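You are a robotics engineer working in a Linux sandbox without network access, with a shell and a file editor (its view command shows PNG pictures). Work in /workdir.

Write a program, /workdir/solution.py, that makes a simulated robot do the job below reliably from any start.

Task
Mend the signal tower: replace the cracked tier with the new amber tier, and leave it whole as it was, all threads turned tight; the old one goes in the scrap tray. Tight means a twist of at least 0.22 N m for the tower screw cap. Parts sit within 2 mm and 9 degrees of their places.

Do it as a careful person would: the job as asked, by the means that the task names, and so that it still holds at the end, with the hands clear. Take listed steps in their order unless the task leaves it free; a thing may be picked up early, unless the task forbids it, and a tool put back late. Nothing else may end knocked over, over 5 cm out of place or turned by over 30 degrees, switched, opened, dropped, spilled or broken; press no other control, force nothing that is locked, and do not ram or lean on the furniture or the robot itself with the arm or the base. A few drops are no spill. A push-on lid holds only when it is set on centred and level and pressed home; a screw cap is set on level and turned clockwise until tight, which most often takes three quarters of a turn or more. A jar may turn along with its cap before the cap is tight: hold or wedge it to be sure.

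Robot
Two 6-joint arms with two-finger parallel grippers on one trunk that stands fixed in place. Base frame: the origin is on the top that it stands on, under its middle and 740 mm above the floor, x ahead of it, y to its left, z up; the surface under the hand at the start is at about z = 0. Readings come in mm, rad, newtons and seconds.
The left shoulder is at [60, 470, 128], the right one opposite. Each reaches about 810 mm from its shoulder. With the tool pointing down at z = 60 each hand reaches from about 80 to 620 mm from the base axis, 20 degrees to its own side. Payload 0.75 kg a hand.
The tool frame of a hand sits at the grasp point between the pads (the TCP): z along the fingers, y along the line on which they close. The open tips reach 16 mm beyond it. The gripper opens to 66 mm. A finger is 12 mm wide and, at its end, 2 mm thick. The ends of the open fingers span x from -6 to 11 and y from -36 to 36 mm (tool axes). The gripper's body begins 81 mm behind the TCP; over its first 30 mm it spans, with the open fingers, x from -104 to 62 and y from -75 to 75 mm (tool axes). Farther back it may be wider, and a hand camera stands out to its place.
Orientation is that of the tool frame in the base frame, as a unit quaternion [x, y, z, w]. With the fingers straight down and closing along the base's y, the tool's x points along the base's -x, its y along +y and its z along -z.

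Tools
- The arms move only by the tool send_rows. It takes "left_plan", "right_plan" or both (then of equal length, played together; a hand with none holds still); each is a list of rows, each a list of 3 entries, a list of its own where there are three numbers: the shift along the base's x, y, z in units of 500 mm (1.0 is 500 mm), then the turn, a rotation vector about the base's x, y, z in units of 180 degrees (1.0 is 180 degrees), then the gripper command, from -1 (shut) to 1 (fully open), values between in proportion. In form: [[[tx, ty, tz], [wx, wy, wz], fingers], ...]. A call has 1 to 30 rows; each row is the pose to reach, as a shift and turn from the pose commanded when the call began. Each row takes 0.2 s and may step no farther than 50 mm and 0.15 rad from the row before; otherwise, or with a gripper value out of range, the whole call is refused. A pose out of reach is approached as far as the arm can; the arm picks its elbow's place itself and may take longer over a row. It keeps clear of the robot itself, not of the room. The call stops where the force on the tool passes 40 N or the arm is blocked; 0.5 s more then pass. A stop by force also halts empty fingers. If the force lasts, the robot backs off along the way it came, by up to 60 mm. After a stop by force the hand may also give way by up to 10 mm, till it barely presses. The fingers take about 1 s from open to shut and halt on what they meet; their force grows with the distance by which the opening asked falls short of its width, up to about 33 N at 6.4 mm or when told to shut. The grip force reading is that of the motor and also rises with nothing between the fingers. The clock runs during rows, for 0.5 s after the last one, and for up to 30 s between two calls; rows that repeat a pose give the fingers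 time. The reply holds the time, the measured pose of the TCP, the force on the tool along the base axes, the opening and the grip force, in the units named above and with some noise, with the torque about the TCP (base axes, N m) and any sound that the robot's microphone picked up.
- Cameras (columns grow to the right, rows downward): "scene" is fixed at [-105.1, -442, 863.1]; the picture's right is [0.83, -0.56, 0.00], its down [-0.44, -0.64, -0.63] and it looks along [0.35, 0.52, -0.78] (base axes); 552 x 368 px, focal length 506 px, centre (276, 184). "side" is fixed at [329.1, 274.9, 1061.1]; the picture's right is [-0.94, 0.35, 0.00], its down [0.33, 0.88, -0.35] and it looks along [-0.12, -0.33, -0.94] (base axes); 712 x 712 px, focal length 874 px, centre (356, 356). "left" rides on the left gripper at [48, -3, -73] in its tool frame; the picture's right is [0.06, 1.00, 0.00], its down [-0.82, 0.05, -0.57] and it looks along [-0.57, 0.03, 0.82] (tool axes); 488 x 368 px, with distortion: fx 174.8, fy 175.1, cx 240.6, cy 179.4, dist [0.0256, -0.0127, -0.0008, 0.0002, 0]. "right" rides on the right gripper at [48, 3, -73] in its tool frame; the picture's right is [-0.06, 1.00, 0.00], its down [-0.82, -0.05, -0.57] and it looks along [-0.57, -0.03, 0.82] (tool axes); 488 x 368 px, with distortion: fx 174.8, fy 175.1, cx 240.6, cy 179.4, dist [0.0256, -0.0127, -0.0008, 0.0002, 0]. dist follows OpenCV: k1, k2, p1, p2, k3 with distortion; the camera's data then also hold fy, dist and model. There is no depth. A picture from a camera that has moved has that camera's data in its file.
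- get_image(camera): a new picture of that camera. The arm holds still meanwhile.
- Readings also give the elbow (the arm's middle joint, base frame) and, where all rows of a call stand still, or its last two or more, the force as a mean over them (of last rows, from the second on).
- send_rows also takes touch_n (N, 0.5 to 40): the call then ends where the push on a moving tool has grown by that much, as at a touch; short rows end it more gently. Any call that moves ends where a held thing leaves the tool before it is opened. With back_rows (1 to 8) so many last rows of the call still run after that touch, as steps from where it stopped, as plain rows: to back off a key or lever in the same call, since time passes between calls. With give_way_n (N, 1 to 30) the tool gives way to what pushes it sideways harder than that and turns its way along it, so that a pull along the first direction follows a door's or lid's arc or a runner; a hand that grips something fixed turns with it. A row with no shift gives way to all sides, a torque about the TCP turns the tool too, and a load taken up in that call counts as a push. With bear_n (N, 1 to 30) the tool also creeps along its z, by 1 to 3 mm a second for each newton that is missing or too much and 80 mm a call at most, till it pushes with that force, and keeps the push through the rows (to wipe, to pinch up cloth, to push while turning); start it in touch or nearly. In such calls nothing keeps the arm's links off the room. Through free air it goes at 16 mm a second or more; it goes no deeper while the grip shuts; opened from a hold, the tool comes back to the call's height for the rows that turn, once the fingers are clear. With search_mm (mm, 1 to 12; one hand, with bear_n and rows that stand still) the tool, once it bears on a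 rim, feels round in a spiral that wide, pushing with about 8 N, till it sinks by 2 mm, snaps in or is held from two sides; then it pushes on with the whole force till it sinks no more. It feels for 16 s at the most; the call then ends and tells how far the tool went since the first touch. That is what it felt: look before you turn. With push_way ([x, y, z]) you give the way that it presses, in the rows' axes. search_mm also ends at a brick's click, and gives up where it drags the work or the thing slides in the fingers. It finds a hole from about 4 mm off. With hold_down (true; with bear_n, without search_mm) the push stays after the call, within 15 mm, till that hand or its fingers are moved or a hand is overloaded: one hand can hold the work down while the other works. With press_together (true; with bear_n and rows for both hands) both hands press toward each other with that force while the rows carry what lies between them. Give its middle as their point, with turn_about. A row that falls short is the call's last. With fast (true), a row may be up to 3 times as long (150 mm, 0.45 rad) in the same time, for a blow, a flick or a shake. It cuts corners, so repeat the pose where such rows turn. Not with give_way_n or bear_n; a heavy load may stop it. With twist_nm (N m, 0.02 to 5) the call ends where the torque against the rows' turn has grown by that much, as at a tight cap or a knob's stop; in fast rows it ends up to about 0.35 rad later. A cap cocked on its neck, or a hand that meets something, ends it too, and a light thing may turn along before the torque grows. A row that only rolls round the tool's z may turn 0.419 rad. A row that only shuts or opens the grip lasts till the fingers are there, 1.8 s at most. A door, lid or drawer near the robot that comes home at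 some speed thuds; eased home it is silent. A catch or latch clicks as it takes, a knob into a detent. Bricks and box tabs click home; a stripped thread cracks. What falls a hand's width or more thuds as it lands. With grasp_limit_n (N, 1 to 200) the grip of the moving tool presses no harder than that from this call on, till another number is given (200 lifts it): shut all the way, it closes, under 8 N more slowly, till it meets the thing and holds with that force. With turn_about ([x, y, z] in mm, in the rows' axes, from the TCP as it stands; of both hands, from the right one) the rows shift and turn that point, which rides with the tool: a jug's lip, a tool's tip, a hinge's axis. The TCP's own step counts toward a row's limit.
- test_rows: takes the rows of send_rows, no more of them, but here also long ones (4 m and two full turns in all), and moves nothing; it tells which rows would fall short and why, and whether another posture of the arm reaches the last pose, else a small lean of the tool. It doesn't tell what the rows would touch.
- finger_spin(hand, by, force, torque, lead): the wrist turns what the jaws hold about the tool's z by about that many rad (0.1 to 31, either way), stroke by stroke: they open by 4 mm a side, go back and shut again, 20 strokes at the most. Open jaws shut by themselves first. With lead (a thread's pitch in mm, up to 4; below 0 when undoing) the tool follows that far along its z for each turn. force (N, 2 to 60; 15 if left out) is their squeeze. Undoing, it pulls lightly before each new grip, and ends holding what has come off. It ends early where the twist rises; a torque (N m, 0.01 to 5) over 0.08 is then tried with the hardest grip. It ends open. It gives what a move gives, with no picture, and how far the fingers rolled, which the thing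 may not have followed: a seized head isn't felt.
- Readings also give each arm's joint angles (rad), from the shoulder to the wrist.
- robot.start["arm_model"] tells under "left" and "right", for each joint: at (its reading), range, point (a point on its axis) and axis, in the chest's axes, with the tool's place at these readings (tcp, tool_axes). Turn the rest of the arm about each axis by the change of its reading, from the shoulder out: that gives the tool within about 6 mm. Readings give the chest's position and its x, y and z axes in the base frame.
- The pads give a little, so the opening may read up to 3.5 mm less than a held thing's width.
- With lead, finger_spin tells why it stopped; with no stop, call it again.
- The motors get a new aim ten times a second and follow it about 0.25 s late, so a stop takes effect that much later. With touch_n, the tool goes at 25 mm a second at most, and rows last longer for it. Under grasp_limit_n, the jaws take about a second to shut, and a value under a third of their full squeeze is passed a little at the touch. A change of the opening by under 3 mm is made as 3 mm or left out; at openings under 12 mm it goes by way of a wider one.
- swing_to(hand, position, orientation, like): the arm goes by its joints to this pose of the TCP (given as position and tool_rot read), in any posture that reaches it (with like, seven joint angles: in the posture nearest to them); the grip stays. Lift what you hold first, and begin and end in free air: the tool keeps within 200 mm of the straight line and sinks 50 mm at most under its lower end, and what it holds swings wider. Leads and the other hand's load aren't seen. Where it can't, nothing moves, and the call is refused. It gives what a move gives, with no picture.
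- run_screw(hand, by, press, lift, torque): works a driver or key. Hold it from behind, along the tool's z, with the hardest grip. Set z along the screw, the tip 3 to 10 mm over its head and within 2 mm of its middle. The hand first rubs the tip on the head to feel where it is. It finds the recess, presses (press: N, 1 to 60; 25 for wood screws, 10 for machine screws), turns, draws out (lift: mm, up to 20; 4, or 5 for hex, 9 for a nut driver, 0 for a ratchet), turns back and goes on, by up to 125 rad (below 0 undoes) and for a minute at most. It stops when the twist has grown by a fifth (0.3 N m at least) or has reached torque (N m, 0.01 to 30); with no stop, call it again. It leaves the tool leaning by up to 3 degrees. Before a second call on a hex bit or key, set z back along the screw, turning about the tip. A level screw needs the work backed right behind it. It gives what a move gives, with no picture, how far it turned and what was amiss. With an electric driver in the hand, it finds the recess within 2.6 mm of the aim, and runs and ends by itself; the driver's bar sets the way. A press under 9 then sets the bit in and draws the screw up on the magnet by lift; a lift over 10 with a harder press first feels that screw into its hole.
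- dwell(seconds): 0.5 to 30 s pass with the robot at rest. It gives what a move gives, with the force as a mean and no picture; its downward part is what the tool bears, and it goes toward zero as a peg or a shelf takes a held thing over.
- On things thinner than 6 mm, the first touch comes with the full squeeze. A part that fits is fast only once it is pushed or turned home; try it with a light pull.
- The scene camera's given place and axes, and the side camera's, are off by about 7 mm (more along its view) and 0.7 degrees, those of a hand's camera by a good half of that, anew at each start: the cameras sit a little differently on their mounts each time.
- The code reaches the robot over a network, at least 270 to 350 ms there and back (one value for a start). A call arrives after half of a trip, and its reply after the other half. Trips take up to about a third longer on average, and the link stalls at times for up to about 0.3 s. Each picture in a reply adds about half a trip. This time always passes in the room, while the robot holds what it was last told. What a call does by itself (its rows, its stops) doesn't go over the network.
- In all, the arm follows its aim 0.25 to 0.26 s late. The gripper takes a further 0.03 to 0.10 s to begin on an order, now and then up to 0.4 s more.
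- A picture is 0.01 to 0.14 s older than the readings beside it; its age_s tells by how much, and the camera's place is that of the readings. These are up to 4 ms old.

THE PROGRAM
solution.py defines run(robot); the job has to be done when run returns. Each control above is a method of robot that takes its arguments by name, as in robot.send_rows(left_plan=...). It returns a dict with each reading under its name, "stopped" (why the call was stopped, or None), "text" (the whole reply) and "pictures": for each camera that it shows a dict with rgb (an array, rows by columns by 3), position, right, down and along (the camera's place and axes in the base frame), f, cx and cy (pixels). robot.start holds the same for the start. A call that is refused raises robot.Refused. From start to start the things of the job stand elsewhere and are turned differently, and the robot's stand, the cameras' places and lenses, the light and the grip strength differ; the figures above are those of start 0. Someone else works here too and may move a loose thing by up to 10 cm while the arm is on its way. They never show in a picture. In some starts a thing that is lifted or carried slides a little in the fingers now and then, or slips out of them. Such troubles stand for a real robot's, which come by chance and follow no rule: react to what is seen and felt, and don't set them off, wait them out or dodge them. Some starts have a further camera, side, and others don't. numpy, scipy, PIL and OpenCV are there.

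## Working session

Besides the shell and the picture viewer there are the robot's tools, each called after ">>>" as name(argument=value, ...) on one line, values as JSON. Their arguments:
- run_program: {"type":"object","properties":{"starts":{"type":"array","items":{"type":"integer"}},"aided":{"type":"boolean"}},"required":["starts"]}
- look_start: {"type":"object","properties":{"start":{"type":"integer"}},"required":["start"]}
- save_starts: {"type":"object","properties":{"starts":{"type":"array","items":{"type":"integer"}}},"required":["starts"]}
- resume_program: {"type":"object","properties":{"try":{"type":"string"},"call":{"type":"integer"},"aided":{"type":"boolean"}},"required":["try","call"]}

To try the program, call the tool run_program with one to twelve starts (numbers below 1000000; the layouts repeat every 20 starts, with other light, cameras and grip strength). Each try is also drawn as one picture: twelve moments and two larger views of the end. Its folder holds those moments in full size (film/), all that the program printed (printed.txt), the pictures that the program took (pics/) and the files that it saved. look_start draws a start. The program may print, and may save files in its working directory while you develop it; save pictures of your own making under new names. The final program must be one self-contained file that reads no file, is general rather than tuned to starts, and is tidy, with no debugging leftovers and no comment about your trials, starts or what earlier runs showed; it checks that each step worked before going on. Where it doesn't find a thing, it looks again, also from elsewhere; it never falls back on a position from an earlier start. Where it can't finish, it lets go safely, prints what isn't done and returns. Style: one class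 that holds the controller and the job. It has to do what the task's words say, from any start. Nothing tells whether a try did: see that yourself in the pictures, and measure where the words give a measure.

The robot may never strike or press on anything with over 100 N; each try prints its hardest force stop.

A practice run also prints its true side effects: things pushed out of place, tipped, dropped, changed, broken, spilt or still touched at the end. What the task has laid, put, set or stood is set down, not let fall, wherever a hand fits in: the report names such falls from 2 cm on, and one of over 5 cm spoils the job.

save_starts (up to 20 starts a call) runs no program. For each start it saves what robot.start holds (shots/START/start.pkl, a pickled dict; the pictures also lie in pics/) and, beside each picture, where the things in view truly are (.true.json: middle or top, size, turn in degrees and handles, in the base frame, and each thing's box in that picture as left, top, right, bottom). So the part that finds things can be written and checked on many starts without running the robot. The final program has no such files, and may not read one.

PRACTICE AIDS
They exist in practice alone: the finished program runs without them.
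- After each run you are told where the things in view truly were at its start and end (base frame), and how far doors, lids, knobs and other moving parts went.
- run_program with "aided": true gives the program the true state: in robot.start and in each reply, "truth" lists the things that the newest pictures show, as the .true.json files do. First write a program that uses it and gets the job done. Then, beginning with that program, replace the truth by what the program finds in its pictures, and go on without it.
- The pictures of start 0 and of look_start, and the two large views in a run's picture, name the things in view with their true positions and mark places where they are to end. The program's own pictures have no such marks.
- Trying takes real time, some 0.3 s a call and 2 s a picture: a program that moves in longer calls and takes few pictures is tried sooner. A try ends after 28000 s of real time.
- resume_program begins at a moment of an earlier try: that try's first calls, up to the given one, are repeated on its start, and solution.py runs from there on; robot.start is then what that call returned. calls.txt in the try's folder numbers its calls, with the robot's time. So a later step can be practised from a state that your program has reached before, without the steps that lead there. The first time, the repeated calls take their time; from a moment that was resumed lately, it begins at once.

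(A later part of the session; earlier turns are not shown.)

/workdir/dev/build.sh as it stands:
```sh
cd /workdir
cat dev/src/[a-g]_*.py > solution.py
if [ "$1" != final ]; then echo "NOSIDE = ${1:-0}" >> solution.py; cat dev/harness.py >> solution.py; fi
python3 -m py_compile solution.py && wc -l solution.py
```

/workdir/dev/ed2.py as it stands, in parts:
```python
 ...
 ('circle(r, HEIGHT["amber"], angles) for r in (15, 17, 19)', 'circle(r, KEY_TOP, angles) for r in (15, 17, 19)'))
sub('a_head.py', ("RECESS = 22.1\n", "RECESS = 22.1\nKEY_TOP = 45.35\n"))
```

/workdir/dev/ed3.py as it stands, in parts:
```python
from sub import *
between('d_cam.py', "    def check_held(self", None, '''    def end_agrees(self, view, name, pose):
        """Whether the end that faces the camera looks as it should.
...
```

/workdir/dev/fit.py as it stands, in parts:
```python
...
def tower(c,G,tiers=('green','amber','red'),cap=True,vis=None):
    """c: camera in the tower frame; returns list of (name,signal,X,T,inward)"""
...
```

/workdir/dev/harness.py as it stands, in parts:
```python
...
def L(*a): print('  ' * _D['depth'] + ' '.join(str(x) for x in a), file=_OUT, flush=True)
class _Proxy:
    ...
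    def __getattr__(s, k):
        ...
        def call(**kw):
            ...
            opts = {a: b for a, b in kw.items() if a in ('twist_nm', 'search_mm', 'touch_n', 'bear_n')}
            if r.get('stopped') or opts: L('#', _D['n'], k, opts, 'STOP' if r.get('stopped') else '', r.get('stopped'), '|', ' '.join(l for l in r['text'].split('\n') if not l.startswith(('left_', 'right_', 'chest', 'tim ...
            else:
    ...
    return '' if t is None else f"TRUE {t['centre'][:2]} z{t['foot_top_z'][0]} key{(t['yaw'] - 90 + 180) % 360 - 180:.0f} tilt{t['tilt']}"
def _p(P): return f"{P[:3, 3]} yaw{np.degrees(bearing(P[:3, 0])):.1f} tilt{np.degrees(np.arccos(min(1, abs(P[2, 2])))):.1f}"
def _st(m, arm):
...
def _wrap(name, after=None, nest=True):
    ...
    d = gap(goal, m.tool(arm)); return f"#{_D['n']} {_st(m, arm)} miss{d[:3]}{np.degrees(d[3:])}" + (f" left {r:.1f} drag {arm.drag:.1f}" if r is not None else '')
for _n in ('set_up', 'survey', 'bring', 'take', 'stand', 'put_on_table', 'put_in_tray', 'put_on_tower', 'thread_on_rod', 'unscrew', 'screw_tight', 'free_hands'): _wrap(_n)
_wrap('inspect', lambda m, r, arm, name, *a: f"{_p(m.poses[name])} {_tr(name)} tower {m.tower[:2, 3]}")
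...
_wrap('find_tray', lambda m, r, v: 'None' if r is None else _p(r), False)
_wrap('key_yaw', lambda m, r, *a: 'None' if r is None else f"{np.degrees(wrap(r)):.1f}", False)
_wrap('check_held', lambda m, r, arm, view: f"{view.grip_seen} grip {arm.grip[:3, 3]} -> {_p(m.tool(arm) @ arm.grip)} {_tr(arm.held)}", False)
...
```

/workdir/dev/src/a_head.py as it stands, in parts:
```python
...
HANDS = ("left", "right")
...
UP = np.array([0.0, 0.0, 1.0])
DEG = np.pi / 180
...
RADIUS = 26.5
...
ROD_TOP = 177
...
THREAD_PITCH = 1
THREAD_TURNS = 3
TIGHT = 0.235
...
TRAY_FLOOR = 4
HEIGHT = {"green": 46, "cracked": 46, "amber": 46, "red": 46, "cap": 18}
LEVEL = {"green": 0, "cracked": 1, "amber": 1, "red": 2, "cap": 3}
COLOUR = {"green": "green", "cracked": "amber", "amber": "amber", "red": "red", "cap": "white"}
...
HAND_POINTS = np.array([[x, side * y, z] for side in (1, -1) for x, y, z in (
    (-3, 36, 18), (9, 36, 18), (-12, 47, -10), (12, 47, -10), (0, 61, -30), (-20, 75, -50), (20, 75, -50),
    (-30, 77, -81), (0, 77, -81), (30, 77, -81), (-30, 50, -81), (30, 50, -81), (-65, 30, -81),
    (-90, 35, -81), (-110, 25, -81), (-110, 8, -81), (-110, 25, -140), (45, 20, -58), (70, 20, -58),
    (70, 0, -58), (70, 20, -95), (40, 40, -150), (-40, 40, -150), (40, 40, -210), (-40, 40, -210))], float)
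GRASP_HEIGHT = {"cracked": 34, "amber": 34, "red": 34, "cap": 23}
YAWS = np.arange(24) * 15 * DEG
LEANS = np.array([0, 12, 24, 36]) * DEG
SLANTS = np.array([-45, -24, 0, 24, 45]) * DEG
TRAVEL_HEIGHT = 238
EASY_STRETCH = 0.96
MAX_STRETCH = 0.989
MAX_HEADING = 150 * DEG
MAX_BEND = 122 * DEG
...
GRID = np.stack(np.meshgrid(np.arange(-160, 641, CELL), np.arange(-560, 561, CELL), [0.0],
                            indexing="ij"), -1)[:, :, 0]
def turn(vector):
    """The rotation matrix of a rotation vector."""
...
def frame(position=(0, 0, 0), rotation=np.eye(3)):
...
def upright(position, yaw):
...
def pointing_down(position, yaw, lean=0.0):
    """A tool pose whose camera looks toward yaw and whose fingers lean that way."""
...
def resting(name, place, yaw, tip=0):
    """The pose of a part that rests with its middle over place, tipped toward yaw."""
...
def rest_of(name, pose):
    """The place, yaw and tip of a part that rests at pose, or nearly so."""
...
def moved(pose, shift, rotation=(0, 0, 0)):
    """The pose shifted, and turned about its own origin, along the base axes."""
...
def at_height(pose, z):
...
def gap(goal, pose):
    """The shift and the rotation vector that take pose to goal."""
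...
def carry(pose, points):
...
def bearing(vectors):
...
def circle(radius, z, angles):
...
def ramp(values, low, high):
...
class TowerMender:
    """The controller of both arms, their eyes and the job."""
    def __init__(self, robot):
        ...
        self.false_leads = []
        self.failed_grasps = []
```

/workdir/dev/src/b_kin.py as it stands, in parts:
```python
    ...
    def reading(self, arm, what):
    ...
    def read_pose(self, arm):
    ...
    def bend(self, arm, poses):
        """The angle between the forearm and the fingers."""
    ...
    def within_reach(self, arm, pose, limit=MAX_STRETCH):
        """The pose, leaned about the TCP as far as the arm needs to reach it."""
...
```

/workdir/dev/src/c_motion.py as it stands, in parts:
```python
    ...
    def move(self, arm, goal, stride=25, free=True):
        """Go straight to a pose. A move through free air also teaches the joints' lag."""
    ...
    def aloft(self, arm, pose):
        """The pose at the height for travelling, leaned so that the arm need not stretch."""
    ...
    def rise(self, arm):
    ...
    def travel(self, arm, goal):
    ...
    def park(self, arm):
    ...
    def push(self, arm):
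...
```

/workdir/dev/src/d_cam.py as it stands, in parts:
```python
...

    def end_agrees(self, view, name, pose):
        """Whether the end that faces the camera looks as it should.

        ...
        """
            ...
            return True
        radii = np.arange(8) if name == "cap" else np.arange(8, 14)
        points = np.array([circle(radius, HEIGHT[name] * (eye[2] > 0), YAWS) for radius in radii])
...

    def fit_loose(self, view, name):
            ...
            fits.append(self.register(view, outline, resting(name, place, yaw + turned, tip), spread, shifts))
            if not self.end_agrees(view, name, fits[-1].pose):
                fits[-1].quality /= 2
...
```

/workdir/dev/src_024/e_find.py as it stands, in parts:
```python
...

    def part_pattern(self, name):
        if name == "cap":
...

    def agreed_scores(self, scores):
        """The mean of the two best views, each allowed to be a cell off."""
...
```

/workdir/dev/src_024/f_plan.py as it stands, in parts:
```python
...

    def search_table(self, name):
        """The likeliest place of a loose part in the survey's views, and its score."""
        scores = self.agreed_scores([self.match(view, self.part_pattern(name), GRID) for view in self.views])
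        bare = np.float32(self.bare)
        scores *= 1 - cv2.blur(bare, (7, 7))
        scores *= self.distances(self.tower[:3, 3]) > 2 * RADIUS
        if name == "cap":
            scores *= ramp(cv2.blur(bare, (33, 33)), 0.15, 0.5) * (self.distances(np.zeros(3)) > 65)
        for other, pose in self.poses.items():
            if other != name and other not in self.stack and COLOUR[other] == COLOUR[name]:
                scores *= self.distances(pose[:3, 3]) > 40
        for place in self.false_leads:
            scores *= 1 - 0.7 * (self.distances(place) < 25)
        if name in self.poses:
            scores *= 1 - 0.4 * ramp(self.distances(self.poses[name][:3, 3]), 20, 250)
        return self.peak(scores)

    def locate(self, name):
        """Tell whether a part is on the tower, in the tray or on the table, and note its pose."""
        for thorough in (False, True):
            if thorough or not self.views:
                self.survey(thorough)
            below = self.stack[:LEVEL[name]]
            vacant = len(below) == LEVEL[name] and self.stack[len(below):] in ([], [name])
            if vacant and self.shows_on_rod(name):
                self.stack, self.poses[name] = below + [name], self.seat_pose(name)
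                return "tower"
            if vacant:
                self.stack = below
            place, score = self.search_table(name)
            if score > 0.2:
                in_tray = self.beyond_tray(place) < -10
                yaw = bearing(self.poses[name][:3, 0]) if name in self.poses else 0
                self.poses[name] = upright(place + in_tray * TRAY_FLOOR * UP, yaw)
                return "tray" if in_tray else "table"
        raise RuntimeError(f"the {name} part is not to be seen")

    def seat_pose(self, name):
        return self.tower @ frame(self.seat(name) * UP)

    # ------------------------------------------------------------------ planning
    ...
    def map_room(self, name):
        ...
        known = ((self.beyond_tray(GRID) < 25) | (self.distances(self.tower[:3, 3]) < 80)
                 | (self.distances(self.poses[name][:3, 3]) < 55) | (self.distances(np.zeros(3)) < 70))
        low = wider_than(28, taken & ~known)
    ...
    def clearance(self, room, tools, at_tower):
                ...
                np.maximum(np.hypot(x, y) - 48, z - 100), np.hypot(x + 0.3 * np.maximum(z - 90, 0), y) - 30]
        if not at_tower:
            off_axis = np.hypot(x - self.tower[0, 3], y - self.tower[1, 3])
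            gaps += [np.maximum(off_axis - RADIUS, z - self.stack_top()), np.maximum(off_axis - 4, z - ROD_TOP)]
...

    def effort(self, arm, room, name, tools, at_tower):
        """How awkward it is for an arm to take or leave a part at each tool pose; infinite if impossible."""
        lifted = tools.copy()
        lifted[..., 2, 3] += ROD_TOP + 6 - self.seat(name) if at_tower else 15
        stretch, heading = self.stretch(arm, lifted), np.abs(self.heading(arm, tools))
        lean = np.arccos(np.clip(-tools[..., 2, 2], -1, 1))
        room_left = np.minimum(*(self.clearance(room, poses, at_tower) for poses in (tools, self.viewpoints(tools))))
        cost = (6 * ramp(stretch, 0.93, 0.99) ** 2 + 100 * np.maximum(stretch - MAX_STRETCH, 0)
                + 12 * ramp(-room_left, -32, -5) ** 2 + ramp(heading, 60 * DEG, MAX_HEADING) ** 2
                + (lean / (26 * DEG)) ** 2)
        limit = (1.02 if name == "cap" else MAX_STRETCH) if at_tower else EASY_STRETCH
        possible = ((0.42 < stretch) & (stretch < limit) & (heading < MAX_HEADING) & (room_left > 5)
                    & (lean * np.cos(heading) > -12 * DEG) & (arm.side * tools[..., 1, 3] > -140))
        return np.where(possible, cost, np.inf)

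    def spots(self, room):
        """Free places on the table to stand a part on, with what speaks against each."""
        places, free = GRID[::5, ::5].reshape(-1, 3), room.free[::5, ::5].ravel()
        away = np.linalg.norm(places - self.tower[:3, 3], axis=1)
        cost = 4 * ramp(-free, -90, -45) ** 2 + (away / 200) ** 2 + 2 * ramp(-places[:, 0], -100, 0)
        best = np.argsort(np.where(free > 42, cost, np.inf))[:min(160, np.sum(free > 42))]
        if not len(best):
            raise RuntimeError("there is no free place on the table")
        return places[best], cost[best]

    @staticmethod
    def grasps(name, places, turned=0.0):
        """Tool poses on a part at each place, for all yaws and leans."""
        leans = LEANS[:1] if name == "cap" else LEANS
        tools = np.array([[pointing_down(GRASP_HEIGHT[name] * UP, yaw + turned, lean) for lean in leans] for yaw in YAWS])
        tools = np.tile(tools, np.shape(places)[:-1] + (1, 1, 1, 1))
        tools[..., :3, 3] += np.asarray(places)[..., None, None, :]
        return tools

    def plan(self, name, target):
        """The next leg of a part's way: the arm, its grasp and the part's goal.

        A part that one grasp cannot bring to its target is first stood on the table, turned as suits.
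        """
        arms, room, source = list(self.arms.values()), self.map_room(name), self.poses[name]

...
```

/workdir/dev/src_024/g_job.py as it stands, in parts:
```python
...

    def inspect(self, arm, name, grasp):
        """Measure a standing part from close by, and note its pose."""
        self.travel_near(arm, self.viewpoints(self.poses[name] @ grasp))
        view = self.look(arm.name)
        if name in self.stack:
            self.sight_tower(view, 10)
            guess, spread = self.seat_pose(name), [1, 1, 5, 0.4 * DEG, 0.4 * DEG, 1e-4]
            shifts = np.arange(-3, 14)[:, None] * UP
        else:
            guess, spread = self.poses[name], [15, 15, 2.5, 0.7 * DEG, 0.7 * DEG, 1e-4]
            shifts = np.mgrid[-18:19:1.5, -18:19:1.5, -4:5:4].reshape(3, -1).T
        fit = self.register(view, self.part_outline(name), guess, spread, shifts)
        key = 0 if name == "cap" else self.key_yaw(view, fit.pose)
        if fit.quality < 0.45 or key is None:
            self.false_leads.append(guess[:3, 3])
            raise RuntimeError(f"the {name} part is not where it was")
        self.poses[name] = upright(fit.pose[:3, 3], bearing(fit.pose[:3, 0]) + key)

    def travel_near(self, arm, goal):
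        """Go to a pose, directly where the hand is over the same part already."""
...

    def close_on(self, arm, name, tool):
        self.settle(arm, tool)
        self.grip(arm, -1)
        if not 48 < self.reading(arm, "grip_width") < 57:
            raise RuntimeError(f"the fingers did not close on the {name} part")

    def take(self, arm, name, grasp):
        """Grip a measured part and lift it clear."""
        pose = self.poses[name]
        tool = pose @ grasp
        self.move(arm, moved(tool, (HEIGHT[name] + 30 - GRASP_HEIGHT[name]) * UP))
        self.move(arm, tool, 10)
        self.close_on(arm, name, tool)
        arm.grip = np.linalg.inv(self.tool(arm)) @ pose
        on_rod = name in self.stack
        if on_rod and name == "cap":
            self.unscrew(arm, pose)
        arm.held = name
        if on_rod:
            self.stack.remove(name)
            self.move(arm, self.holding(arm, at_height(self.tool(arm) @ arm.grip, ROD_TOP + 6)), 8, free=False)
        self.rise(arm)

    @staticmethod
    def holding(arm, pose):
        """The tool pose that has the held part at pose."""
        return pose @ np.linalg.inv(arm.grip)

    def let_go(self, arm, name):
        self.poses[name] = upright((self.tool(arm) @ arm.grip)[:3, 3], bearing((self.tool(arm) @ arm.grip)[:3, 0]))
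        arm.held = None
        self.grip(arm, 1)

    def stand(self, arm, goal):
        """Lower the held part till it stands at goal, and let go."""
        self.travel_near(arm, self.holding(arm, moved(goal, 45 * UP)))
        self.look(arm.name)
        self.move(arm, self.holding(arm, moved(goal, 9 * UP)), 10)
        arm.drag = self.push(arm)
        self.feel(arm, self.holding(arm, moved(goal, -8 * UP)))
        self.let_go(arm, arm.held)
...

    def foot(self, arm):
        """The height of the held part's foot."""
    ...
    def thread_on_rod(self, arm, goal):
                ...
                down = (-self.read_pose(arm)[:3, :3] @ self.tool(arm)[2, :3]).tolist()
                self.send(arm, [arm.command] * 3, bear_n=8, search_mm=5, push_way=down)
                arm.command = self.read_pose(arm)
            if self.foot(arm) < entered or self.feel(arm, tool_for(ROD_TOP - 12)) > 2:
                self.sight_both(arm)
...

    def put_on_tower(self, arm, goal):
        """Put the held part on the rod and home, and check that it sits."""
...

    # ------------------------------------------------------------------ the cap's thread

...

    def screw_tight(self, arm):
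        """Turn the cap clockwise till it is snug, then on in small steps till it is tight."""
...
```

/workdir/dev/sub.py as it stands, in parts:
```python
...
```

```bash
cd /workdir && cat > dev/ed4.py <<'EOF'
from sub import *
between('d_cam.py', "    def end_agrees(self", "        radii = np.arange(8)", '''    def looks_right(self, view, name, pose):
        """Whether a part fitted at pose has its colour, and shows the camera the end that it should.

        A tier's top has a black recess and a key, and the cap's foot has a hole.
        """
        eye = carry(np.linalg.inv(pose), view.pose[:3, 3]) - HEIGHT[name] / 2 * UP
        middle, half = self.facing(eye)
        band = self.project(view, carry(pose @ upright((0, 0, 0), middle), self.band(0)))
        if name != "cap" and half > 0.9 and self.sample(self.colour_map(view, COLOUR[name]), band).mean() < 0.3:
            return False
        if abs(eye[2]) - HEIGHT[name] / 2 < 0.25 * np.hypot(eye[0], eye[1]):
            return True
''')
sub('d_cam.py', ("self.end_agrees(view, name, fits[-1].pose)", "self.looks_right(view, name, fits[-1].pose)"))

between('e_find.py', "    def part_pattern(self", "    def agreed_scores", '''    def part_patterns(self, name):
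        """What a loose part looks like from afar, each with a weight: standing, upside down and lying."""
        colour, ring = COLOUR[name], np.arange(6) * 60 * DEG
        if name == "cap":
            alone = [(circle(38, 0, np.linspace(-1.8, 1.8, 7)), colour, False),
                     (circle(36, 18, np.linspace(1.6, 2 * np.pi - 1.6, 6)), colour, False)]
            return [(1, [(circle(17, 15, ring), colour, True)] + alone),
                    (0.7, [(circle(6, 30, ring), colour, True), (circle(52, 26, ring), colour, False)])]
        side = [(self.band(0), colour, True), (circle(38, 25, [-1.9, -1.3, 1.3, 1.9]), colour, False)]
        return [(1, side + [(circle(13, 46, ring), "dark", True)]),
                (0.7, side + [(circle(13, 46, ring), colour, False), (circle(45, 0, [-0.5, 0, 0.5]), colour, False)]),
                (0.7, [(circle(6, 48, ring), colour, True), (circle(50, 26, YAWS[::2]), colour, False),
                       (circle(62, 26, YAWS[::2]), colour, False)])]

''')

between('f_plan.py', "    def search_table(self", "    def seat_pose", '''    def search_table(self, name):
        """The likeliest place of a loose part in the survey's views, and its score."""
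        scores = np.max([weight * self.agreed_scores([self.match(view, pattern, GRID) for view in self.views])
                         for weight, pattern in self.part_patterns(name)], axis=0)
        bare, beyond = np.float32(self.bare), self.beyond_tray(GRID)
        scores *= 1 - cv2.blur(bare, (7, 7))
        scores *= (self.distances(self.tower[:3, 3]) > 2 * RADIUS - 10) & (np.abs(beyond) > 12)
        if name != "cracked":
            scores *= np.where(beyond < 0, 0.5, 1)
        if name == "cap":
            scores *= ramp(cv2.blur(bare, (33, 33)), 0.15, 0.5) * (self.distances(np.zeros(3)) > 65)
        for other, pose in self.poses.items():
            if other != name and other not in self.stack:
                alike = COLOUR[other] == COLOUR[name]
                scores *= np.where(self.distances(rest_of(other, pose)[0]) > 35, 1, 0 if alike else 0.5)
        for place in self.false_leads:
            scores *= 1 - 0.7 * (self.distances(place) < 25)
        if name in self.poses:
            scores *= 1 - 0.4 * ramp(self.distances(self.poses[name][:3, 3]), 20, 250)
        return self.peak(scores)

    def locate(self, name):
        """Tell whether a part is on the tower, in the tray or on the table, and note its pose."""
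        for thorough in (False, True):
            if thorough or not self.views:
                self.survey(thorough)
            below = self.stack[:LEVEL[name]]
            vacant = len(below) == LEVEL[name] and self.stack[len(below):] in ([], [name])
            if vacant and self.shows_on_rod(name):
                self.stack, self.poses[name] = below + [name], self.seat_pose(name)
                return "tower"
            if vacant:
                self.stack = below
            place, score = self.search_table(name)
            if score > (0.12 if thorough else 0.2):
                in_tray = self.beyond_tray(place) < 0
                _, yaw, tip = rest_of(name, self.poses.get(name, np.eye(4)))
                self.poses[name] = resting(name, place + in_tray * TRAY_FLOOR * UP, yaw, tip)
                return "tray" if in_tray else "table"
        raise RuntimeError(f"the {name} part is not to be seen")

''')
sub('f_plan.py',
 ("(self.distances(self.poses[name][:3, 3]) < 55) |", "(self.distances(rest_of(name, self.poses[name])[0]) < 55) |"),
 ('''        if not at_tower:
            off_axis''', '''        gaps += [np.hypot(x - arm.shoulder[0], y - arm.shoulder[1]) - 75 for arm in self.arms.values()]
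        gaps.append(np.where((z < 8) & (HAND_POINTS[:, 2] < -20), 0, np.inf))
        if not at_tower:
            off_axis'''))
between('f_plan.py', "    def effort(self", None, '''    def effort(self, arm, room, name, tools, at_tower):
        """How awkward it is for an arm to take or leave a part at each tool pose; infinite if impossible."""
        lifted = tools.copy()
        lifted[..., 2, 3] += ROD_TOP + 6 - self.seat(name) if at_tower else 15
        stretch, heading = self.stretch(arm, lifted), np.abs(self.heading(arm, tools))
        lean = np.arccos(np.clip(-tools[..., 2, 2], -1, 1))
        limit = (1.02 if name == "cap" else MAX_STRETCH) if at_tower else EASY_STRETCH
        possible = ((0.3 < stretch) & (stretch < limit) & (heading < MAX_HEADING) & (lean < 50 * DEG)
                    & (self.bend(arm, tools) > 25 * DEG) & (self.bend(arm, lifted) < MAX_BEND - 4 * DEG)
                    & (arm.side * tools[..., 1, 3] > -140))
        room_left = np.zeros(possible.shape)
        room_left[possible] = np.minimum(self.clearance(room, tools[possible], at_tower),
                                         self.clearance(room, self.viewpoints(tools[possible]), at_tower))
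        cost = (6 * ramp(stretch, 0.93, 0.99) ** 2 + 100 * np.maximum(stretch - MAX_STRETCH, 0)
                + 3 * ramp(-stretch, -0.5, -0.3) + 12 * ramp(-room_left, -32, -5) ** 2
                + ramp(heading, 60 * DEG, MAX_HEADING) ** 2 + (lean / (26 * DEG)) ** 2)
        for failed in self.failed_grasps:
            cost += 2 * np.all(np.abs(tools - failed)[..., :3, :] < (0.3, 0.3, 0.3, 25), axis=(-1, -2))
        return np.where(room_left > 5, cost, np.inf)

    def efforts(self, room, name, tools, at_tower=False):
        return np.array([self.effort(arm, room, name, tools, at_tower) for arm in self.arms.values()])

    def spots(self, room):
        """Free places on the table to stand a part on, as frames in all yaws, with what speaks against each."""
        places, free = GRID[::5, ::5].reshape(-1, 3), room.free[::5, ::5].ravel()
        away = np.linalg.norm(places - self.tower[:3, 3], axis=1)
        cost = 4 * ramp(-free, -90, -45) ** 2 + (away / 200) ** 2 + 2 * ramp(-places[:, 0], -100, 0)
        best = np.argsort(np.where(free > 42, cost, np.inf))[:min(160, np.sum(free > 42))]
        if not len(best):
            raise RuntimeError("there is no free place on the table")
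        return np.array([[upright(place, yaw) for yaw in YAWS] for place in places[best]]), cost[best, None]

    @staticmethod
    def grasps(name):
        """Grasps from above in a standing part's own frame, for all yaws and leans."""
        leans = LEANS[:1] if name == "cap" else LEANS
        return np.array([[pointing_down(GRASP_HEIGHT[name] * UP, yaw, lean) for lean in leans] for yaw in YAWS])

    @staticmethod
    def slanted_grasps(name, tip):
        """Grasps with the fingertips, in the own frame of a tipped part, that close along its y axis."""
        grasps = []
        for facing, slant in itertools.product((0, np.pi), SLANTS):
            axes = turn([0, -tip * np.pi / 2, 0]) @ pointing_down((0, 0, 0), facing, slant)[:3, :3]
            contact = (HEIGHT[name] / 2 - 5 * np.sign(round(axes[2, 2], 3))) * UP
            grasps.append(frame(contact - axes @ (3, 0, 11), axes))
        return np.array(grasps)

    @staticmethod
    def cheapest(costs):
        return np.unravel_index(np.argmin(costs), costs.shape)

    def plan(self, name, target):
        """The next leg of a part's way: the arm, its grasp and the part's goal.

        A part that one grasp cannot bring to its target is first stood on the table, turned as suits.
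        """
        room, source, grasps = self.map_room(name), self.poses[name], self.grasps(name)
        spots, drawbacks = self.spots(room)
        stops = self.efforts(room, name, spots[:, :1, None] @ grasps)
        takes = self.efforts(room, name, source @ grasps, name in self.stack)
        if name not in self.stack and (rest_of(name, source)[2] or not np.isfinite(takes.min())):
            return self.plan_rescue(name, room, stops.min((0, 2, 3))[:, None])
        end = moved(self.tray, TRAY_FLOOR * UP) if target == "tray" else self.seat_pose(name)
        leaves = self.efforts(room, name, end @ grasps, target != "tray")
        any_yaw, best_yaws = name == "cap" or target == "tray", np.argmin(leaves, 1)
        if any_yaw:
            leaves = leaves.min(1, keepdims=True)
        stops = np.stack([np.roll(stops, -steps, 2) for steps in range(len(YAWS))]).transpose(2, 0, 1, 3, 4)
        detours = (stops + takes).min((2, 3, 4)) + (stops + leaves).min((2, 3, 4)) + drawbacks
        if target != "table" and (takes + leaves).min() < detours.min() + 5:
            side, yaw, lean = self.cheapest(takes + leaves)
            goal = moved(end, 0, any_yaw * (YAWS[best_yaws[side, lean]] - YAWS[yaw]) * UP)
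        elif np.isfinite(detours.min()):
            spot = self.cheapest(detours)
            side, yaw, lean = self.cheapest(stops[spot] + takes)
            goal, target = spots[spot], "table"
        else:
            raise RuntimeError(f"no arm can bring the {name} part where it belongs")
        return SimpleNamespace(arm=self.arms[HANDS[side]], grasp=grasps[yaw, lean], goal=goal, target=target, rest=None)

    def plan_rescue(self, name, room, standing):
        """A leg for a part that fell over or stands in a bad place; standing is the effort at each spot.

        Taken with the fingers slanted one way and left with them slanted the other, it turns by a quarter.
        """
        source, (spots, drawbacks) = self.poses[name], self.spots(room)
        place, yaw, tip = rest_of(name, source)
        rests = [resting(name, np.zeros(3), 0, tipped) for tipped in range(3)]

        def efforts(frames, tipped, grasps):
            return self.efforts(room, name, frames @ rests[tipped] @ grasps[:, None, None])

        onward = [standing + drawbacks]
        for tipped in range(1, tip + 1):
            grasps = self.slanted_grasps(name, tipped)
            leaves = (efforts(spots, tipped - 1, grasps) + onward[-1]).min((2, 3), keepdims=True)
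            onward.append((efforts(spots, tipped, grasps) + leaves).min((0, 1)) + drawbacks + 5)
        grasps, tips = self.slanted_grasps(name, tip), [max(tip - 1, 0), tip]
        starts = np.array([[upright(place, yaw + turned) for turned in ([0] if tip == 1 else YAWS)]])
        takes = efforts(starts, tip, grasps)[:, :, 0]
        leaves = np.array([efforts(spots, tipped, grasps) + onward[tipped] for tipped in tips])
        costs = leaves + takes.min(-1)[..., None, None]
        if not np.isfinite(costs.min()):
            raise RuntimeError(f"no arm can take the {name} part where it has come to rest")
        kind, side, grasp, spot, turned = self.cheapest(costs)
        spin = np.linalg.inv(starts[0, np.argmin(takes[side, grasp])] @ rests[tip]) @ source
        rest = rests[tips[kind]] @ spin
        return SimpleNamespace(arm=self.arms[HANDS[side]], grasp=np.linalg.inv(spin) @ grasps[grasp],
                               goal=spots[spot, turned] @ rest, target="table", rest=rest)

    def handy_spot(self, arm):
        """A pose on the table where the arm can leave the part that it holds."""
        room = self.map_room(arm.held)
        spots, drawbacks = self.spots(room)
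        goals = spots if arm.rest is None else spots @ arm.rest
        costs = self.effort(arm, room, arm.held, self.holding(arm, goals), False) + drawbacks
        if not np.isfinite(costs.min()):
            raise RuntimeError(f"there is no place in reach for the {arm.held} part")
        return goals[self.cheapest(costs)]

''')

between('g_job.py', "    def inspect(self", "    def travel_near", '''    def inspect(self, arm, name, grasp):
        """Measure a part from close by, and note its pose."""
        self.travel_near(arm, self.viewpoints(self.poses[name] @ grasp))
        view = self.look(arm.name)
        if name in self.stack:
            self.sight_tower(view, 10)
            fit = self.register(view, self.part_outline(name), self.seat_pose(name),
                                [1, 1, 5, 0.4 * DEG, 0.4 * DEG, 1e-4], np.arange(-3, 14)[:, None] * UP)
        else:
            fit = self.fit_loose(view, name)
        place, yaw, tip = rest_of(name, fit.pose)
        key = 0 if name == "cap" or tip else self.key_yaw(view, fit.pose)
        if fit.quality < 0.5 or key is None or not self.looks_right(view, name, fit.pose):
            self.false_leads.append(rest_of(name, self.poses[name])[0])
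            raise RuntimeError(f"the {name} part is not where it was")
        self.poses[name] = resting(name, place, yaw + key, tip)

''')
between('g_job.py', "    def close_on(self", "    def foot(self", '''    def close_on(self, arm, name, tool):
        self.settle(arm, tool)
        if np.linalg.norm(gap(self.within_reach(arm, tool), self.tool(arm))[:3]) > 8:
            raise RuntimeError(f"the fingers did not get round the {name} part")
        self.grip(arm, -1)
        if not 48 < self.reading(arm, "grip_width") < 57:
            raise RuntimeError(f"the fingers did not close on the {name} part")

    def take(self, arm, name, grasp):
        """Grip a measured part and lift it clear."""
        pose = self.poses[name]
        tool = pose @ grasp
        self.move(arm, moved(tool, (HEIGHT[name] + 30 - GRASP_HEIGHT[name]) * UP))
        self.move(arm, tool, 10)
        self.close_on(arm, name, tool)
        arm.grip = np.linalg.inv(self.tool(arm)) @ pose
        if name in self.stack:
            if name == "cap":
                self.unscrew(arm, pose)
            self.stack.remove(name)
        arm.held = name
        self.rise(arm)

    @staticmethod
    def holding(arm, pose):
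        """The tool pose that has the held part at pose."""
        return pose @ np.linalg.inv(arm.grip)

    def let_go(self, arm, name):
        self.poses[name] = resting(name, *rest_of(name, self.tool(arm) @ arm.grip))
        arm.held = None
        self.grip(arm, 1)

    def stand(self, arm, goal):
        """Lower the held part till it rests at goal, and let go."""
        self.travel_near(arm, self.holding(arm, moved(goal, 45 * UP)))
        self.look(arm.name)
        self.move(arm, self.holding(arm, moved(goal, 10 * UP)), 10)
        arm.drag = self.push(arm)
        self.feel(arm, self.holding(arm, moved(goal, -9 * UP)))
        self.let_go(arm, arm.held)
        self.rise(arm)

    def look_down(self, arm, goal, radius):
        """Look straight down past the held part. Gives the view and the cells that it shows round goal."""
        place = rest_of(arm.held, goal)[0]
        yaw = bearing(self.holding(arm, goal)[:3, 1]) - np.pi / 2
        self.travel(arm, self.aloft(arm, pointing_down(place + circle(48, TRAVEL_HEIGHT, yaw), yaw)))
        view = self.look(arm.name)
        return view, (self.distances(place) < radius) & (self.sample(view.open, self.project(view, GRID)) > 0.99)

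    def put_on_table(self, arm, goal):
        for _ in range(4):
            view, site = self.look_down(arm, goal, RADIUS + 12)
            if np.sum(self.bare_table(view) & site) >= 0.6 * site.sum():
                break
            self.bare &= ~site
            goal = self.handy_spot(arm)
        self.stand(arm, goal)

    def put_in_tray(self, arm, goal):
        for _ in range(3):
            view, site = self.look_down(arm, goal, 55)
            if np.sum(self.sample(self.colour_map(view, "red"), self.project(view, GRID))[site]) >= 0.8 * site.sum():
                return self.stand(arm, goal)
            self.survey()
            goal = frame(self.tray[:3, 3] + TRAY_FLOOR * UP, goal[:3, :3])
        raise RuntimeError("the scrap tray is not where it was")

''')
sub('g_job.py', ('''push_way=down)
                arm.command = self.read_pose(arm)
''', '''push_way=down)
'''))
between('g_job.py', "    def put_on_tower(self", "    # ------------------------------------------------------------------ the cap's", '''    def seat_tier(self, arm, goal):
        """Lower the held tier down the rod, twisting it a little if its slot misses the key below."""
        seat = frame(self.seat_pose(arm.held)[:3, 3], goal[:3, :3])
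        for twist in np.array([0, -5, 5, -10, 10]) * DEG:
            self.move(arm, self.holding(arm, moved(seat, 12 * UP, twist * UP)), 6, free=False)
            arm.drag = np.clip(self.push(arm), arm.drag, arm.drag + 4)
            self.feel(arm, self.holding(arm, moved(seat, -8 * UP, twist * UP)))
            if self.foot(arm) < seat[2, 3] + 4.3:
                return

    def put_on_tower(self, arm, goal):
        """Put the held part on the rod and home, and check that it sits."""
        name = arm.held
        self.thread_on_rod(arm, goal)
        if name == "cap":
            self.screw_on(arm)
        else:
            self.seat_tier(arm, goal)
        self.let_go(arm, name)
        self.stack.append(name)
        self.inspect(arm, name, np.linalg.inv(arm.grip))
        miss = gap(self.poses[name], self.seat_pose(name))
        if abs(miss[2]) > 2.5 or (name != "cap" and abs(miss[5]) > 6 * DEG):
            raise RuntimeError(f"the {name} part does not sit home")

''')
between('g_job.py', "    def screw_tight(self", None, '''    def screw_on(self, arm):
        """Turn the cap clockwise, stroke by stroke, till it has run down its thread; then tighten it."""
        arm.held, turns, running = None, 0, []
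        angle = min(120 * DEG, self.heading(arm, self.tool(arm)) + MAX_HEADING)
        for _ in range(10):
            start = self.heading(arm, self.tool(arm))
            stopped = self.roll(arm, -angle, THREAD_PITCH * angle / (2 * np.pi), twist_nm=0.15)
            turns += (start - self.heading(arm, self.tool(arm))) / (2 * np.pi)
            foot = self.seat("cap") + THREAD_PITCH * max(THREAD_TURNS - turns, 0)
            if not stopped:
                running.append(self.twist(arm))
            if turns > THREAD_TURNS + 1 or (turns > THREAD_TURNS - 1 and "torque" in (stopped or "")):
                self.regrip_cap(arm, 60 * DEG, foot)
                if self.tighten(arm, np.clip(min(running, default=0.07), 0.03, 0.15)):
                    return
            self.regrip_cap(arm, MAX_HEADING, foot)
            angle = 2 * MAX_HEADING
        raise RuntimeError("the cap does not get tight")

    def tighten(self, arm, friction):
        """Turn on in small steps till the twist, less the wrist's friction, is well above tight."""
        most = 0
        for _ in range(20):
            self.roll(arm, -3 * DEG)
            most = max(most, self.twist(arm) - friction)
            if most > 1.15 * TIGHT:
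                break
        return most > TIGHT

    # ------------------------------------------------------------------ the job

    def carry_once(self, name, target):
        """Take a part and make one leg of its way. Tells where it was left."""
        for _ in range(5):
            plan, before = self.plan(name, target), self.poses[name]
            self.attempt = before @ plan.grasp
            self.inspect(plan.arm, name, plan.grasp)
            change = gap(self.poses[name], before)
            if np.linalg.norm(change[:3]) < 12 and np.linalg.norm(change[3:]) < 10 * DEG:
                break
        else:
            raise RuntimeError(f"the {name} part keeps moving")
        plan.arm.rest = plan.rest
        self.take(plan.arm, name, plan.grasp)
        put = {"table": self.put_on_table, "tray": self.put_in_tray, "tower": self.put_on_tower}[plan.target]
        put(plan.arm, plan.goal)
        return plan.target

    def bring(self, name, target):
        """Bring a part to the table, the tray or the tower, trying again after each mishap."""
        trouble, self.false_leads, self.failed_grasps = f"the {name} part does not get to the {target}", [], []
        for _ in range(14):
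            try:
                if self.locate(name) == target and target != "tower":
                    return
                if self.carry_once(name, target) == "tower":
                    return
            except (RuntimeError, self.robot.Refused) as error:
                print(f"Trying again: {error}.")
                trouble = error
                self.failed_grasps.append(self.attempt)
                self.free_hands()
        raise RuntimeError(trouble)

    def free_hands(self):
        """Set down whatever is held, open the hands and lift them."""
        self.views = []
        for arm in self.arms.values():
            for action in (self.unload, self.unload, self.lower, self.withdraw):
                try:
                    action(arm)
                except (RuntimeError, self.robot.Refused) as error:
                    print(f"While freeing the {arm.name} hand: {error}.")

    def unload(self, arm):
        if arm.held:
            goal = self.handy_spot(arm)
            self.failed_grasps.append(self.holding(arm, goal))
            self.put_on_table(arm, goal)

    def lower(self, arm):
        """Lower a part that can be brought nowhere else till something bears it."""
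        if arm.held:
            self.feel(arm, at_height(self.tool(arm), 15))

    def withdraw(self, arm):
        if arm.held:
            self.let_go(arm, arm.held)
        elif arm.fingers < 1:
            self.grip(arm, 1)
        if not arm.parked:
            self.park(arm)

    def mend(self):
        steps = [("cap", "table", "unscrew the cap"), ("red", "table", "lift off the red tier"),
                 ("cracked", "tray", "lay the cracked tier in the scrap tray"),
                 ("amber", "tower", "fit the new amber tier"), ("red", "tower", "put the red tier back"),
                 ("cap", "tower", "screw the cap on tight"), ("cracked", "tray", "see the cracked tier in the tray")]
        try:
            self.set_up()
            self.locate("amber")
            while steps:
                self.bring(*steps[0][:2])
                steps.pop(0)
        except (RuntimeError, self.robot.Refused) as error:
            print(f"Stopped: {error}. Not done: {'; '.join(step[2] for step in steps)}.")
        self.free_hands()
        if not steps:
            print("The tower is mended, its cap is tight and the cracked tier is in the scrap tray.")


def run(robot):
    TowerMender(robot).mend()
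''')
sub('a_head.py', ("        self.failed_grasps = []\n", "        self.attempt = np.eye(4)\n        self.failed_grasps = []\n"))
EOF
PYTHONPATH=dev python3 dev/ed4.py; sed -i "s/'screw_tight'/'screw_on', 'seat_tier'/" dev/harness.py; cd dev; python3 p1.py 023 024; (time python3 c4.py 1) 2>&1 | cut -c1-260
```

```text
023_start3 219 red q0.08 old 0.04 tip 1 true 0 [ 365. -140.    1.] [385.0, -90.0, 23.0] 0.7s
023_start9 279 red q0.17 old 0.16 tip 1 true 90 [370. 154.   1.] [87.0, -11.0, 27.0] 0.9s
023_start9 314 red q0.32 old 0.13 tip 1 true 90 [364. 168.   0.] [87.0, -11.0, 27.0] 0.8s
023_start9 349 red q0.39 old 0.72 tip 2 true 90 [382. 239.   6.] [87.0, -11.0, 27.0] 0.7s
023_start9 353 red q0.38 old 0.65 tip 2 true 90 [381. 240.   5.] [87.0, -11.0, 27.0] 0.8s
024_start26 281 red q0.09 old 0.17 tip 1 true 0 [ 427. -159.    2.] [453.0, -141.0, 23.0] 0.8s
024_start27 244 cap q0.95 old 0.76 tip 2 true 180 [148. 215.   1.] [155.0, 219.0, 9.0] 0.1s
024_start27 288 cap q0.95 old 0.74 tip 2 true 180 [159. -64.   0.] [166.0, -60.0, 9.0] 0.1s
024_start27 326 cap q0.98 old 0.77 tip 2 true 180 [ 97. 208.   1.] [106.0, 213.0, 9.0] 0.1s
024_start38 400 cap q0.76 old 0.76 tip 0 true 0 [ 225. -219.   -0.] [222.0, -219.0, 9.0] 0.1s
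81 [0.38 0.83 0.87]
/workdir/dev/c4.py:23: RuntimeWarning: invalid value encountered in arccos
  txt+=f" | {name[:3]} {p.arm.name[0]} h{np.degrees(m.heading(p.arm,t)):.0f}>{np.degrees(m.heading(p.arm,g)):.0f} l{np.degrees(np.arccos(-t[2,2])):.0f}"+(f" {p.goal[:2,3].astype(int).tolist()}" if p.target=='table' else '')
100 y0  tray [-3. -5.] 96 rod [1, 1, 1] table  | cap r h51>-55 lnan [160, -200] | red r h51>-49 lnan [380, -100] | cra l h-2>59 l12 | amb l h-150>-36 l12 | red r h-49>51 l0 | cap r h35>-54 l0 9s
101 y0  tray [-1. -6.] 96 rod [1, 1, 1] table  | cap r h54>-42 l0 [360, -200] | red r h54>-49 l0 [240, -260] | cra l h-2>94 l24 | amb r h-105>-21 l0 | red r h-49>54 l0 | cap r h18>-51 l0 9s
102 y0  tray [-3. -6.] 96 rod [1, 1, 1] table  | cap r h60>-100 l0 [280, -160] | red r h60>-47 l0 [460, -220] | cra l h4>69 l12 | amb r h56>-60 l0 | red r h-47>60 l0 | cap r h-10>-45 l0 8s
103 y0  tray [-6. -7.] 96 rod [1, 1, 1] table  | cap r h25>-59 l0 [340, -200] | red r h25>-55 l0 [160, -200] | cra l h-25>77 l12 | amb l h-47>43 l12 | red r h-55>25 lnan | cap r h31>-50 l0 8s
104 y0  tray [ 4. -6.] 96 rod [1, 1, 1] table  | cap r h51>-59 l0 [280, -260] | red r h51>-59 l0 [200, 20] | cra l h9>87 l36 | amb r h-74>81 l0 | red r h-59>51 lnan | cap r h-59>-24 lnan 9s
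105 y0  tray [ 6. -8.] 96 rod [1, 1, 1] table  | cap l h59>-36 l0 [180, 160] | red l h49>-3 l12 [240, -100] | cra l h-46>22 l0 | amb l h-50>44 l0 | red l h-3>49 l12 | cap l h-51>-46 l0 8s
106 y0  tray [ 2. -6.] 96 rod [1, 1, 1] table  | cap r h42>-12 l0 [400, -160] | red r h42>-51 l0 [140, 60] | cra l h-31>86 l24 | amb r h33>42 lnan | red r h-51>42 lnan | cap r h-12>-33 lnan 9s
107 y0  tray [ 2. -3.] 96 rod [1, 1, 1] table  | cap l h53>-26 l0 [160, -60] | red l h53>-46 l0 [340, 0] | cra l h-52>24 l0 | amb l h-124>93 l12 | red l h-46>53 l0 | cap l h-56>-52 l0 8s
108 y0  tray [-3. -8.] 96 rod [1, 1, 1] table  | cap r h59>-58 lnan [340, -20] | red r h59>7 lnan [180, -180] | cra l h-58>46 lnan | amb r h-83>104 l0 | red r h-53>-1 l0 | cap r h-13>-46 l0 9s
109 y0  tray [ 7. -5.] 96 rod [1, 1, 1] table  | cap l h46>-43 l0 [160, 20] | red l h1>-47 l12 [180, -100] | cra l h1>36 l12 | amb r h149>-34 l12 | red l h-47>1 l12 | cap l h-43>-59 l0 8s
110 y0  tray [ -4. -10.] 96 rod [1, 1, 1] table  | cap r h23>11 l0 [280, -20] | red r h23>-59 l0 [260, -140] | cra l h-25>79 l12 | amb r h35>38 l0 | red r h-59>23 lnan | cap r h11>-52 lnan 8s
111 y0  tray [-1. -6.] 96 rod [1, 1, 1] table  | cap r h29>22 l0 [340, -100] | red r h29>-52 l0 [100, -200] | cra l h3>69 l12 | amb r h-77>74 l0 | red r h-52>29 lnan | cap r h-38>-46 l0 8s
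112 y0  tray [ 1. -6.] 96 rod [1, 1, 1] table  | cap r h57>-5 l0 [120, -120] | red r h57>-51 l0 [140, 60] | cra l h-30>86 l24 | amb r h-24>57 l0 | red r h-51>57 l0 | cap r h-5>-48 l0 7s
113 y0  tray [ 3. -9.] 96 rod [1, 1, 1] table  | cap r h54>-49 lnan [240, -260] | red r h54>-55 lnan [460, -280] | cra l h-2>94 l24 | amb r h-53>108 l12 | red r h-55>54 l0 | cap r h-49>-51 l0 7s
114 y6  tray [ 6. -4.] 90 rod [1, 1, 1] table  | cap l h57>-29 l0 [160, 80] | red l h57>-42 l0 [200, 200] | cra l h-48>15 l0 | amb l h19>27 l0 | red l h-57>42 l0 | cap l h-44>-48 l0 7s
115 y0  tray [ 5. -8.] 96 rod [1, 1, 1] table  | cap l h50>-27 l0 [140, 100] | red r h44>-7 l12 [120, -140] | cra l h-45>44 l12 | amb r h71>-72 l12 | red r h-7>44 l12 | cap l h-27>-55 l0 7s
116 y0  tray [ 3. -9.] 90 rod [1, 1, 1] table  | cap r h50>-46 l0 [200, -220] | red r h50>-8 l0 [100, -160] | cra l h-3>51 l12 | amb r h57>20 l0 | red r h-8>50 l0 | cap r h29>-55 l0 7s
117 y0  tray [-2. -8.] 96 rod [1, 1, 1] table  | cap l h46>31 l0 [320, 0] | red l h46>-5 l0 [320, 100] | cra l h-59>41 l0 | amb r h69>-3 l12 | red l h-5>46 l0 | cap l h31>-59 l0 7s
118 y0  tray [-1. -5.] 96 rod [1, 1, 1] table  | cap r h52>-46 l0 [200, -220] | red r h52>-55 l0 [380, -20] | cra l h-2>58 l12 | amb r h-83>82 lnan | red r h-55>52 l0 | cap r h14>-53 l0 8s
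119 y0  tray [ 6. -3.] 96 rod [1, 1, 1] table  | cap r h48>-3 l0 [300, -200] | red r h48>-59 l0 [320, -40] | cra l h6>101 l24 | amb r h-83>93 l0 | red r h-59>48 l0 | cap r h-3>-57 l0 9s

real	2m40.515s
user	2m37.325s
sys	0m10.497s
```

```bash
cd /workdir && cat > dev/scen1.py <<'EOF'


def _tumble(m, name):
    """practice only: turn a part over by a quarter"""
    def plan(name, target):
        room = m.map_room(name); source = m.poses[name]; spots, drawbacks = m.spots(room)
        place, yaw, tip = rest_of(name, source)
        rests = [resting(name, np.zeros(3), 0, t) for t in range(3)]
        grasps = m.slanted_grasps(name, tip)
        ef = lambda frames, t: m.efforts(room, name, frames @ rests[t] @ grasps[:, None, None])
        starts = np.array([[upright(place, yaw + t) for t in ([0] if tip == 1 else YAWS)]])
        takes = ef(starts, tip)[:, :, 0]
        onward = m.efforts(room, name, spots @ rests[tip + 1] @ m.slanted_grasps(name, tip + 1)[[0, 9], None, None]).min((0, 1)) if tip == 0 else 0
        costs = ef(spots, tip + 1) + drawbacks + onward + takes.min(-1)[..., None, None]
        if not np.isfinite(costs.min()): raise RuntimeError('no tumble')
        side, grasp, spot, turned = m.cheapest(costs)
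        spin = np.linalg.inv(starts[0, np.argmin(takes[side, grasp])] @ rests[tip]) @ source
        rest = rests[tip + 1] @ spin
        L('tumble', HANDS[side], grasp, costs.min())
        return SimpleNamespace(arm=m.arms[HANDS[side]], grasp=np.linalg.inv(spin) @ grasps[grasp], goal=spots[spot, turned] @ rest, target='table', rest=rest)
    m.plan = plan
    try: m.locate(name); m.carry_once(name, 'table')
    except RuntimeError as e: L('TUMBLE FAILED', e); m.free_hands()
    finally: del m.plan
def _right(m, name):
    m.poses[name] = upright(rest_of(name, m.poses[name])[0] + [20, -15, 0], 0); m.false_leads = []; m.failed_grasps = []
    L('=========== RIGHTING', name)
    for _ in range(7):
        try:
            m.locate(name); m.carry_once(name, 'table')
            if rest_of(name, m.poses[name])[2] == 0: return
        except RuntimeError as e: L('FAILED', e); m.failed_grasps.append(m.attempt); m.free_hands()
def run(robot):
    m = TowerMender(_Proxy(robot))
    try:
        m.set_up(); odd = int(m.tower[0, 3] // 10) % 2
        m.locate('amber')
        for _ in range(1 + (m.tower[0, 3] > 200)): _tumble(m, 'amber')
        _right(m, 'amber')
        m.bring('cap', 'table')
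        for _ in range(2): _tumble(m, 'cap')
        _right(m, 'cap')
        m.bring('cap', 'tower'); m.free_hands()
    except Exception: traceback.print_exc(file=_OUT); print(traceback.format_exc()[-600:])
    print(f"calls {_D['n']} t {_D.get('t')}")
    pickle.dump((robot.start, _REC), open('log.pkl', 'wb'))
EOF
python3 - <<'EOF'
import sys; sys.path.insert(0,'/workdir/dev')
from sub import *
sub('/workdir/dev/harness.py',
 ("def _p(P): return f\"{P[:3, 3]} yaw{np.degrees(bearing(P[:3, 0])):.1f} tilt{np.degrees(np.arccos(min(1, abs(P[2, 2])))):.1f}\"",
  "def _p(P): return f\"{P[:3, 3]} yaw{np.degrees(bearing(P[:3, 2 if abs(P[2, 2]) < .5 else 0])):.1f} tilt{np.degrees(np.arccos(np.clip(P[2, 2], -1, 1))):.1f}\""),
 ("_wrap('key_yaw'", "_wrap('looks_right', lambda m, r, *a: r, False)\n_wrap('anchor', lambda m, r, arm, pose: f\"#{_D['n']} t{_D['t']} {_st(m, arm)} lag {np.degrees(m.lag(arm))}\", False)\n_wrap('key_yaw'"),
 ("'STOP' if r.get('stopped') else ''", "f\"t{_D['t']}\", 'STOP' if r.get('stopped') else ''"))
EOF
bash dev/build.sh 1 && cat dev/scen1.py >> solution.py && python3 -m py_compile solution.py
```

```text
1639 solution.py
```

>>> run_program(starts=[0,2], aided=true)

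```text
start 0: the program ran to its end; ended at 812 s after 385 calls; force stops 0; side effects: none; picture: runs/025_start0/film.png
truly, at the start (base frame, mm): green tier middle [220.0, -50.0, 65.0], turned -90.0 degrees; amber tier middle [101.0, -24.0, 23.0], turned 144.0 degrees; red tier middle [220.0, -50.0, 145.0], turned -90.0 degrees; tower screw cap middle [220.0, -50.0, 177.0], turned -90.0 degrees; cracked tier middle [220.0, -50.0, 105.0], turned -90.0 degrees; scrap top [270.0, 190.0, 4.0], turned -87.0 degrees; scrap tray middle [270.0, 190.0, 20.0], turned -87.0 degrees; purple tier middle [330.0, -275.0, 23.0], turned -20.0 degrees; signal tower leaflet middle [551.0, 72.0, 133.0], turned -74.0 degrees; blue tier middle [260.0, -350.0, 23.0], turned -120.0 degrees
truly, at the end (base frame, mm): green tier middle [220.0, -50.0, 65.0], turned -90.0 degrees; amber tier middle [104.0, 115.0, 23.0], turned -110.0 degrees; red tier middle [220.0, -50.0, 145.0], turned -90.0 degrees; tower screw cap middle [220.0, -50.0, 177.0], turned 157.0 degrees; cracked tier middle [220.0, -50.0, 105.0], turned -90.0 degrees; scrap top [271.0, 191.0, 4.0], turned -87.0 degrees; blue tier middle [260.0, -350.0, 23.0], turned -120.0 degrees; purple tier middle [330.0, -275.0, 23.0], turned -20.0 degrees; scrap tray middle [271.0, 191.0, 20.0], turned -87.0 degrees
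calls 385 t 812.3

start 2: the program ran to its end; ended at 642 s after 322 calls; force stops 0; side effects: none; picture: runs/025_start2/film.png
truly, at the start (base frame, mm): green tier middle [170.0, -50.0, 65.0], turned -90.0 degrees; amber tier middle [173.0, -144.0, 23.0], turned 23.0 degrees; red tier middle [170.0, -50.0, 145.0], turned -90.0 degrees; tower screw cap middle [170.0, -50.0, 177.0], turned -90.0 degrees; cracked tier middle [170.0, -50.0, 105.0], turned -90.0 degrees; scrap top [220.0, 190.0, 4.0], turned -87.0 degrees; purple tier middle [280.0, -275.0, 23.0], turned -20.0 degrees; blue tier middle [210.0, -350.0, 23.0], turned -120.0 degrees; signal tower leaflet middle [494.0, 107.0, 133.0], turned -106.0 degrees; scrap tray middle [220.0, 190.0, 20.0], turned -87.0 degrees
truly, at the end (base frame, mm): green tier middle [170.0, -50.0, 65.0], turned -90.0 degrees; amber tier middle [97.0, -199.0, 23.0], turned 39.0 degrees; red tier middle [170.0, -50.0, 145.0], turned -90.0 degrees; tower screw cap middle [170.0, -50.0, 177.0], turned -139.0 degrees; cracked tier middle [170.0, -50.0, 105.0], turned -90.0 degrees; scrap top [220.0, 190.0, 4.0], turned -87.0 degrees; blue tier middle [210.0, -350.0, 23.0], turned -120.0 degrees; purple tier middle [280.0, -275.0, 23.0], turned -20.0 degrees; scrap tray middle [220.0, 190.0, 20.0], turned -87.0 degrees; signal tower leaflet middle [494.0, 107.0, 133.0], turned -106.0 degrees
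calls 322 t 642.3
```

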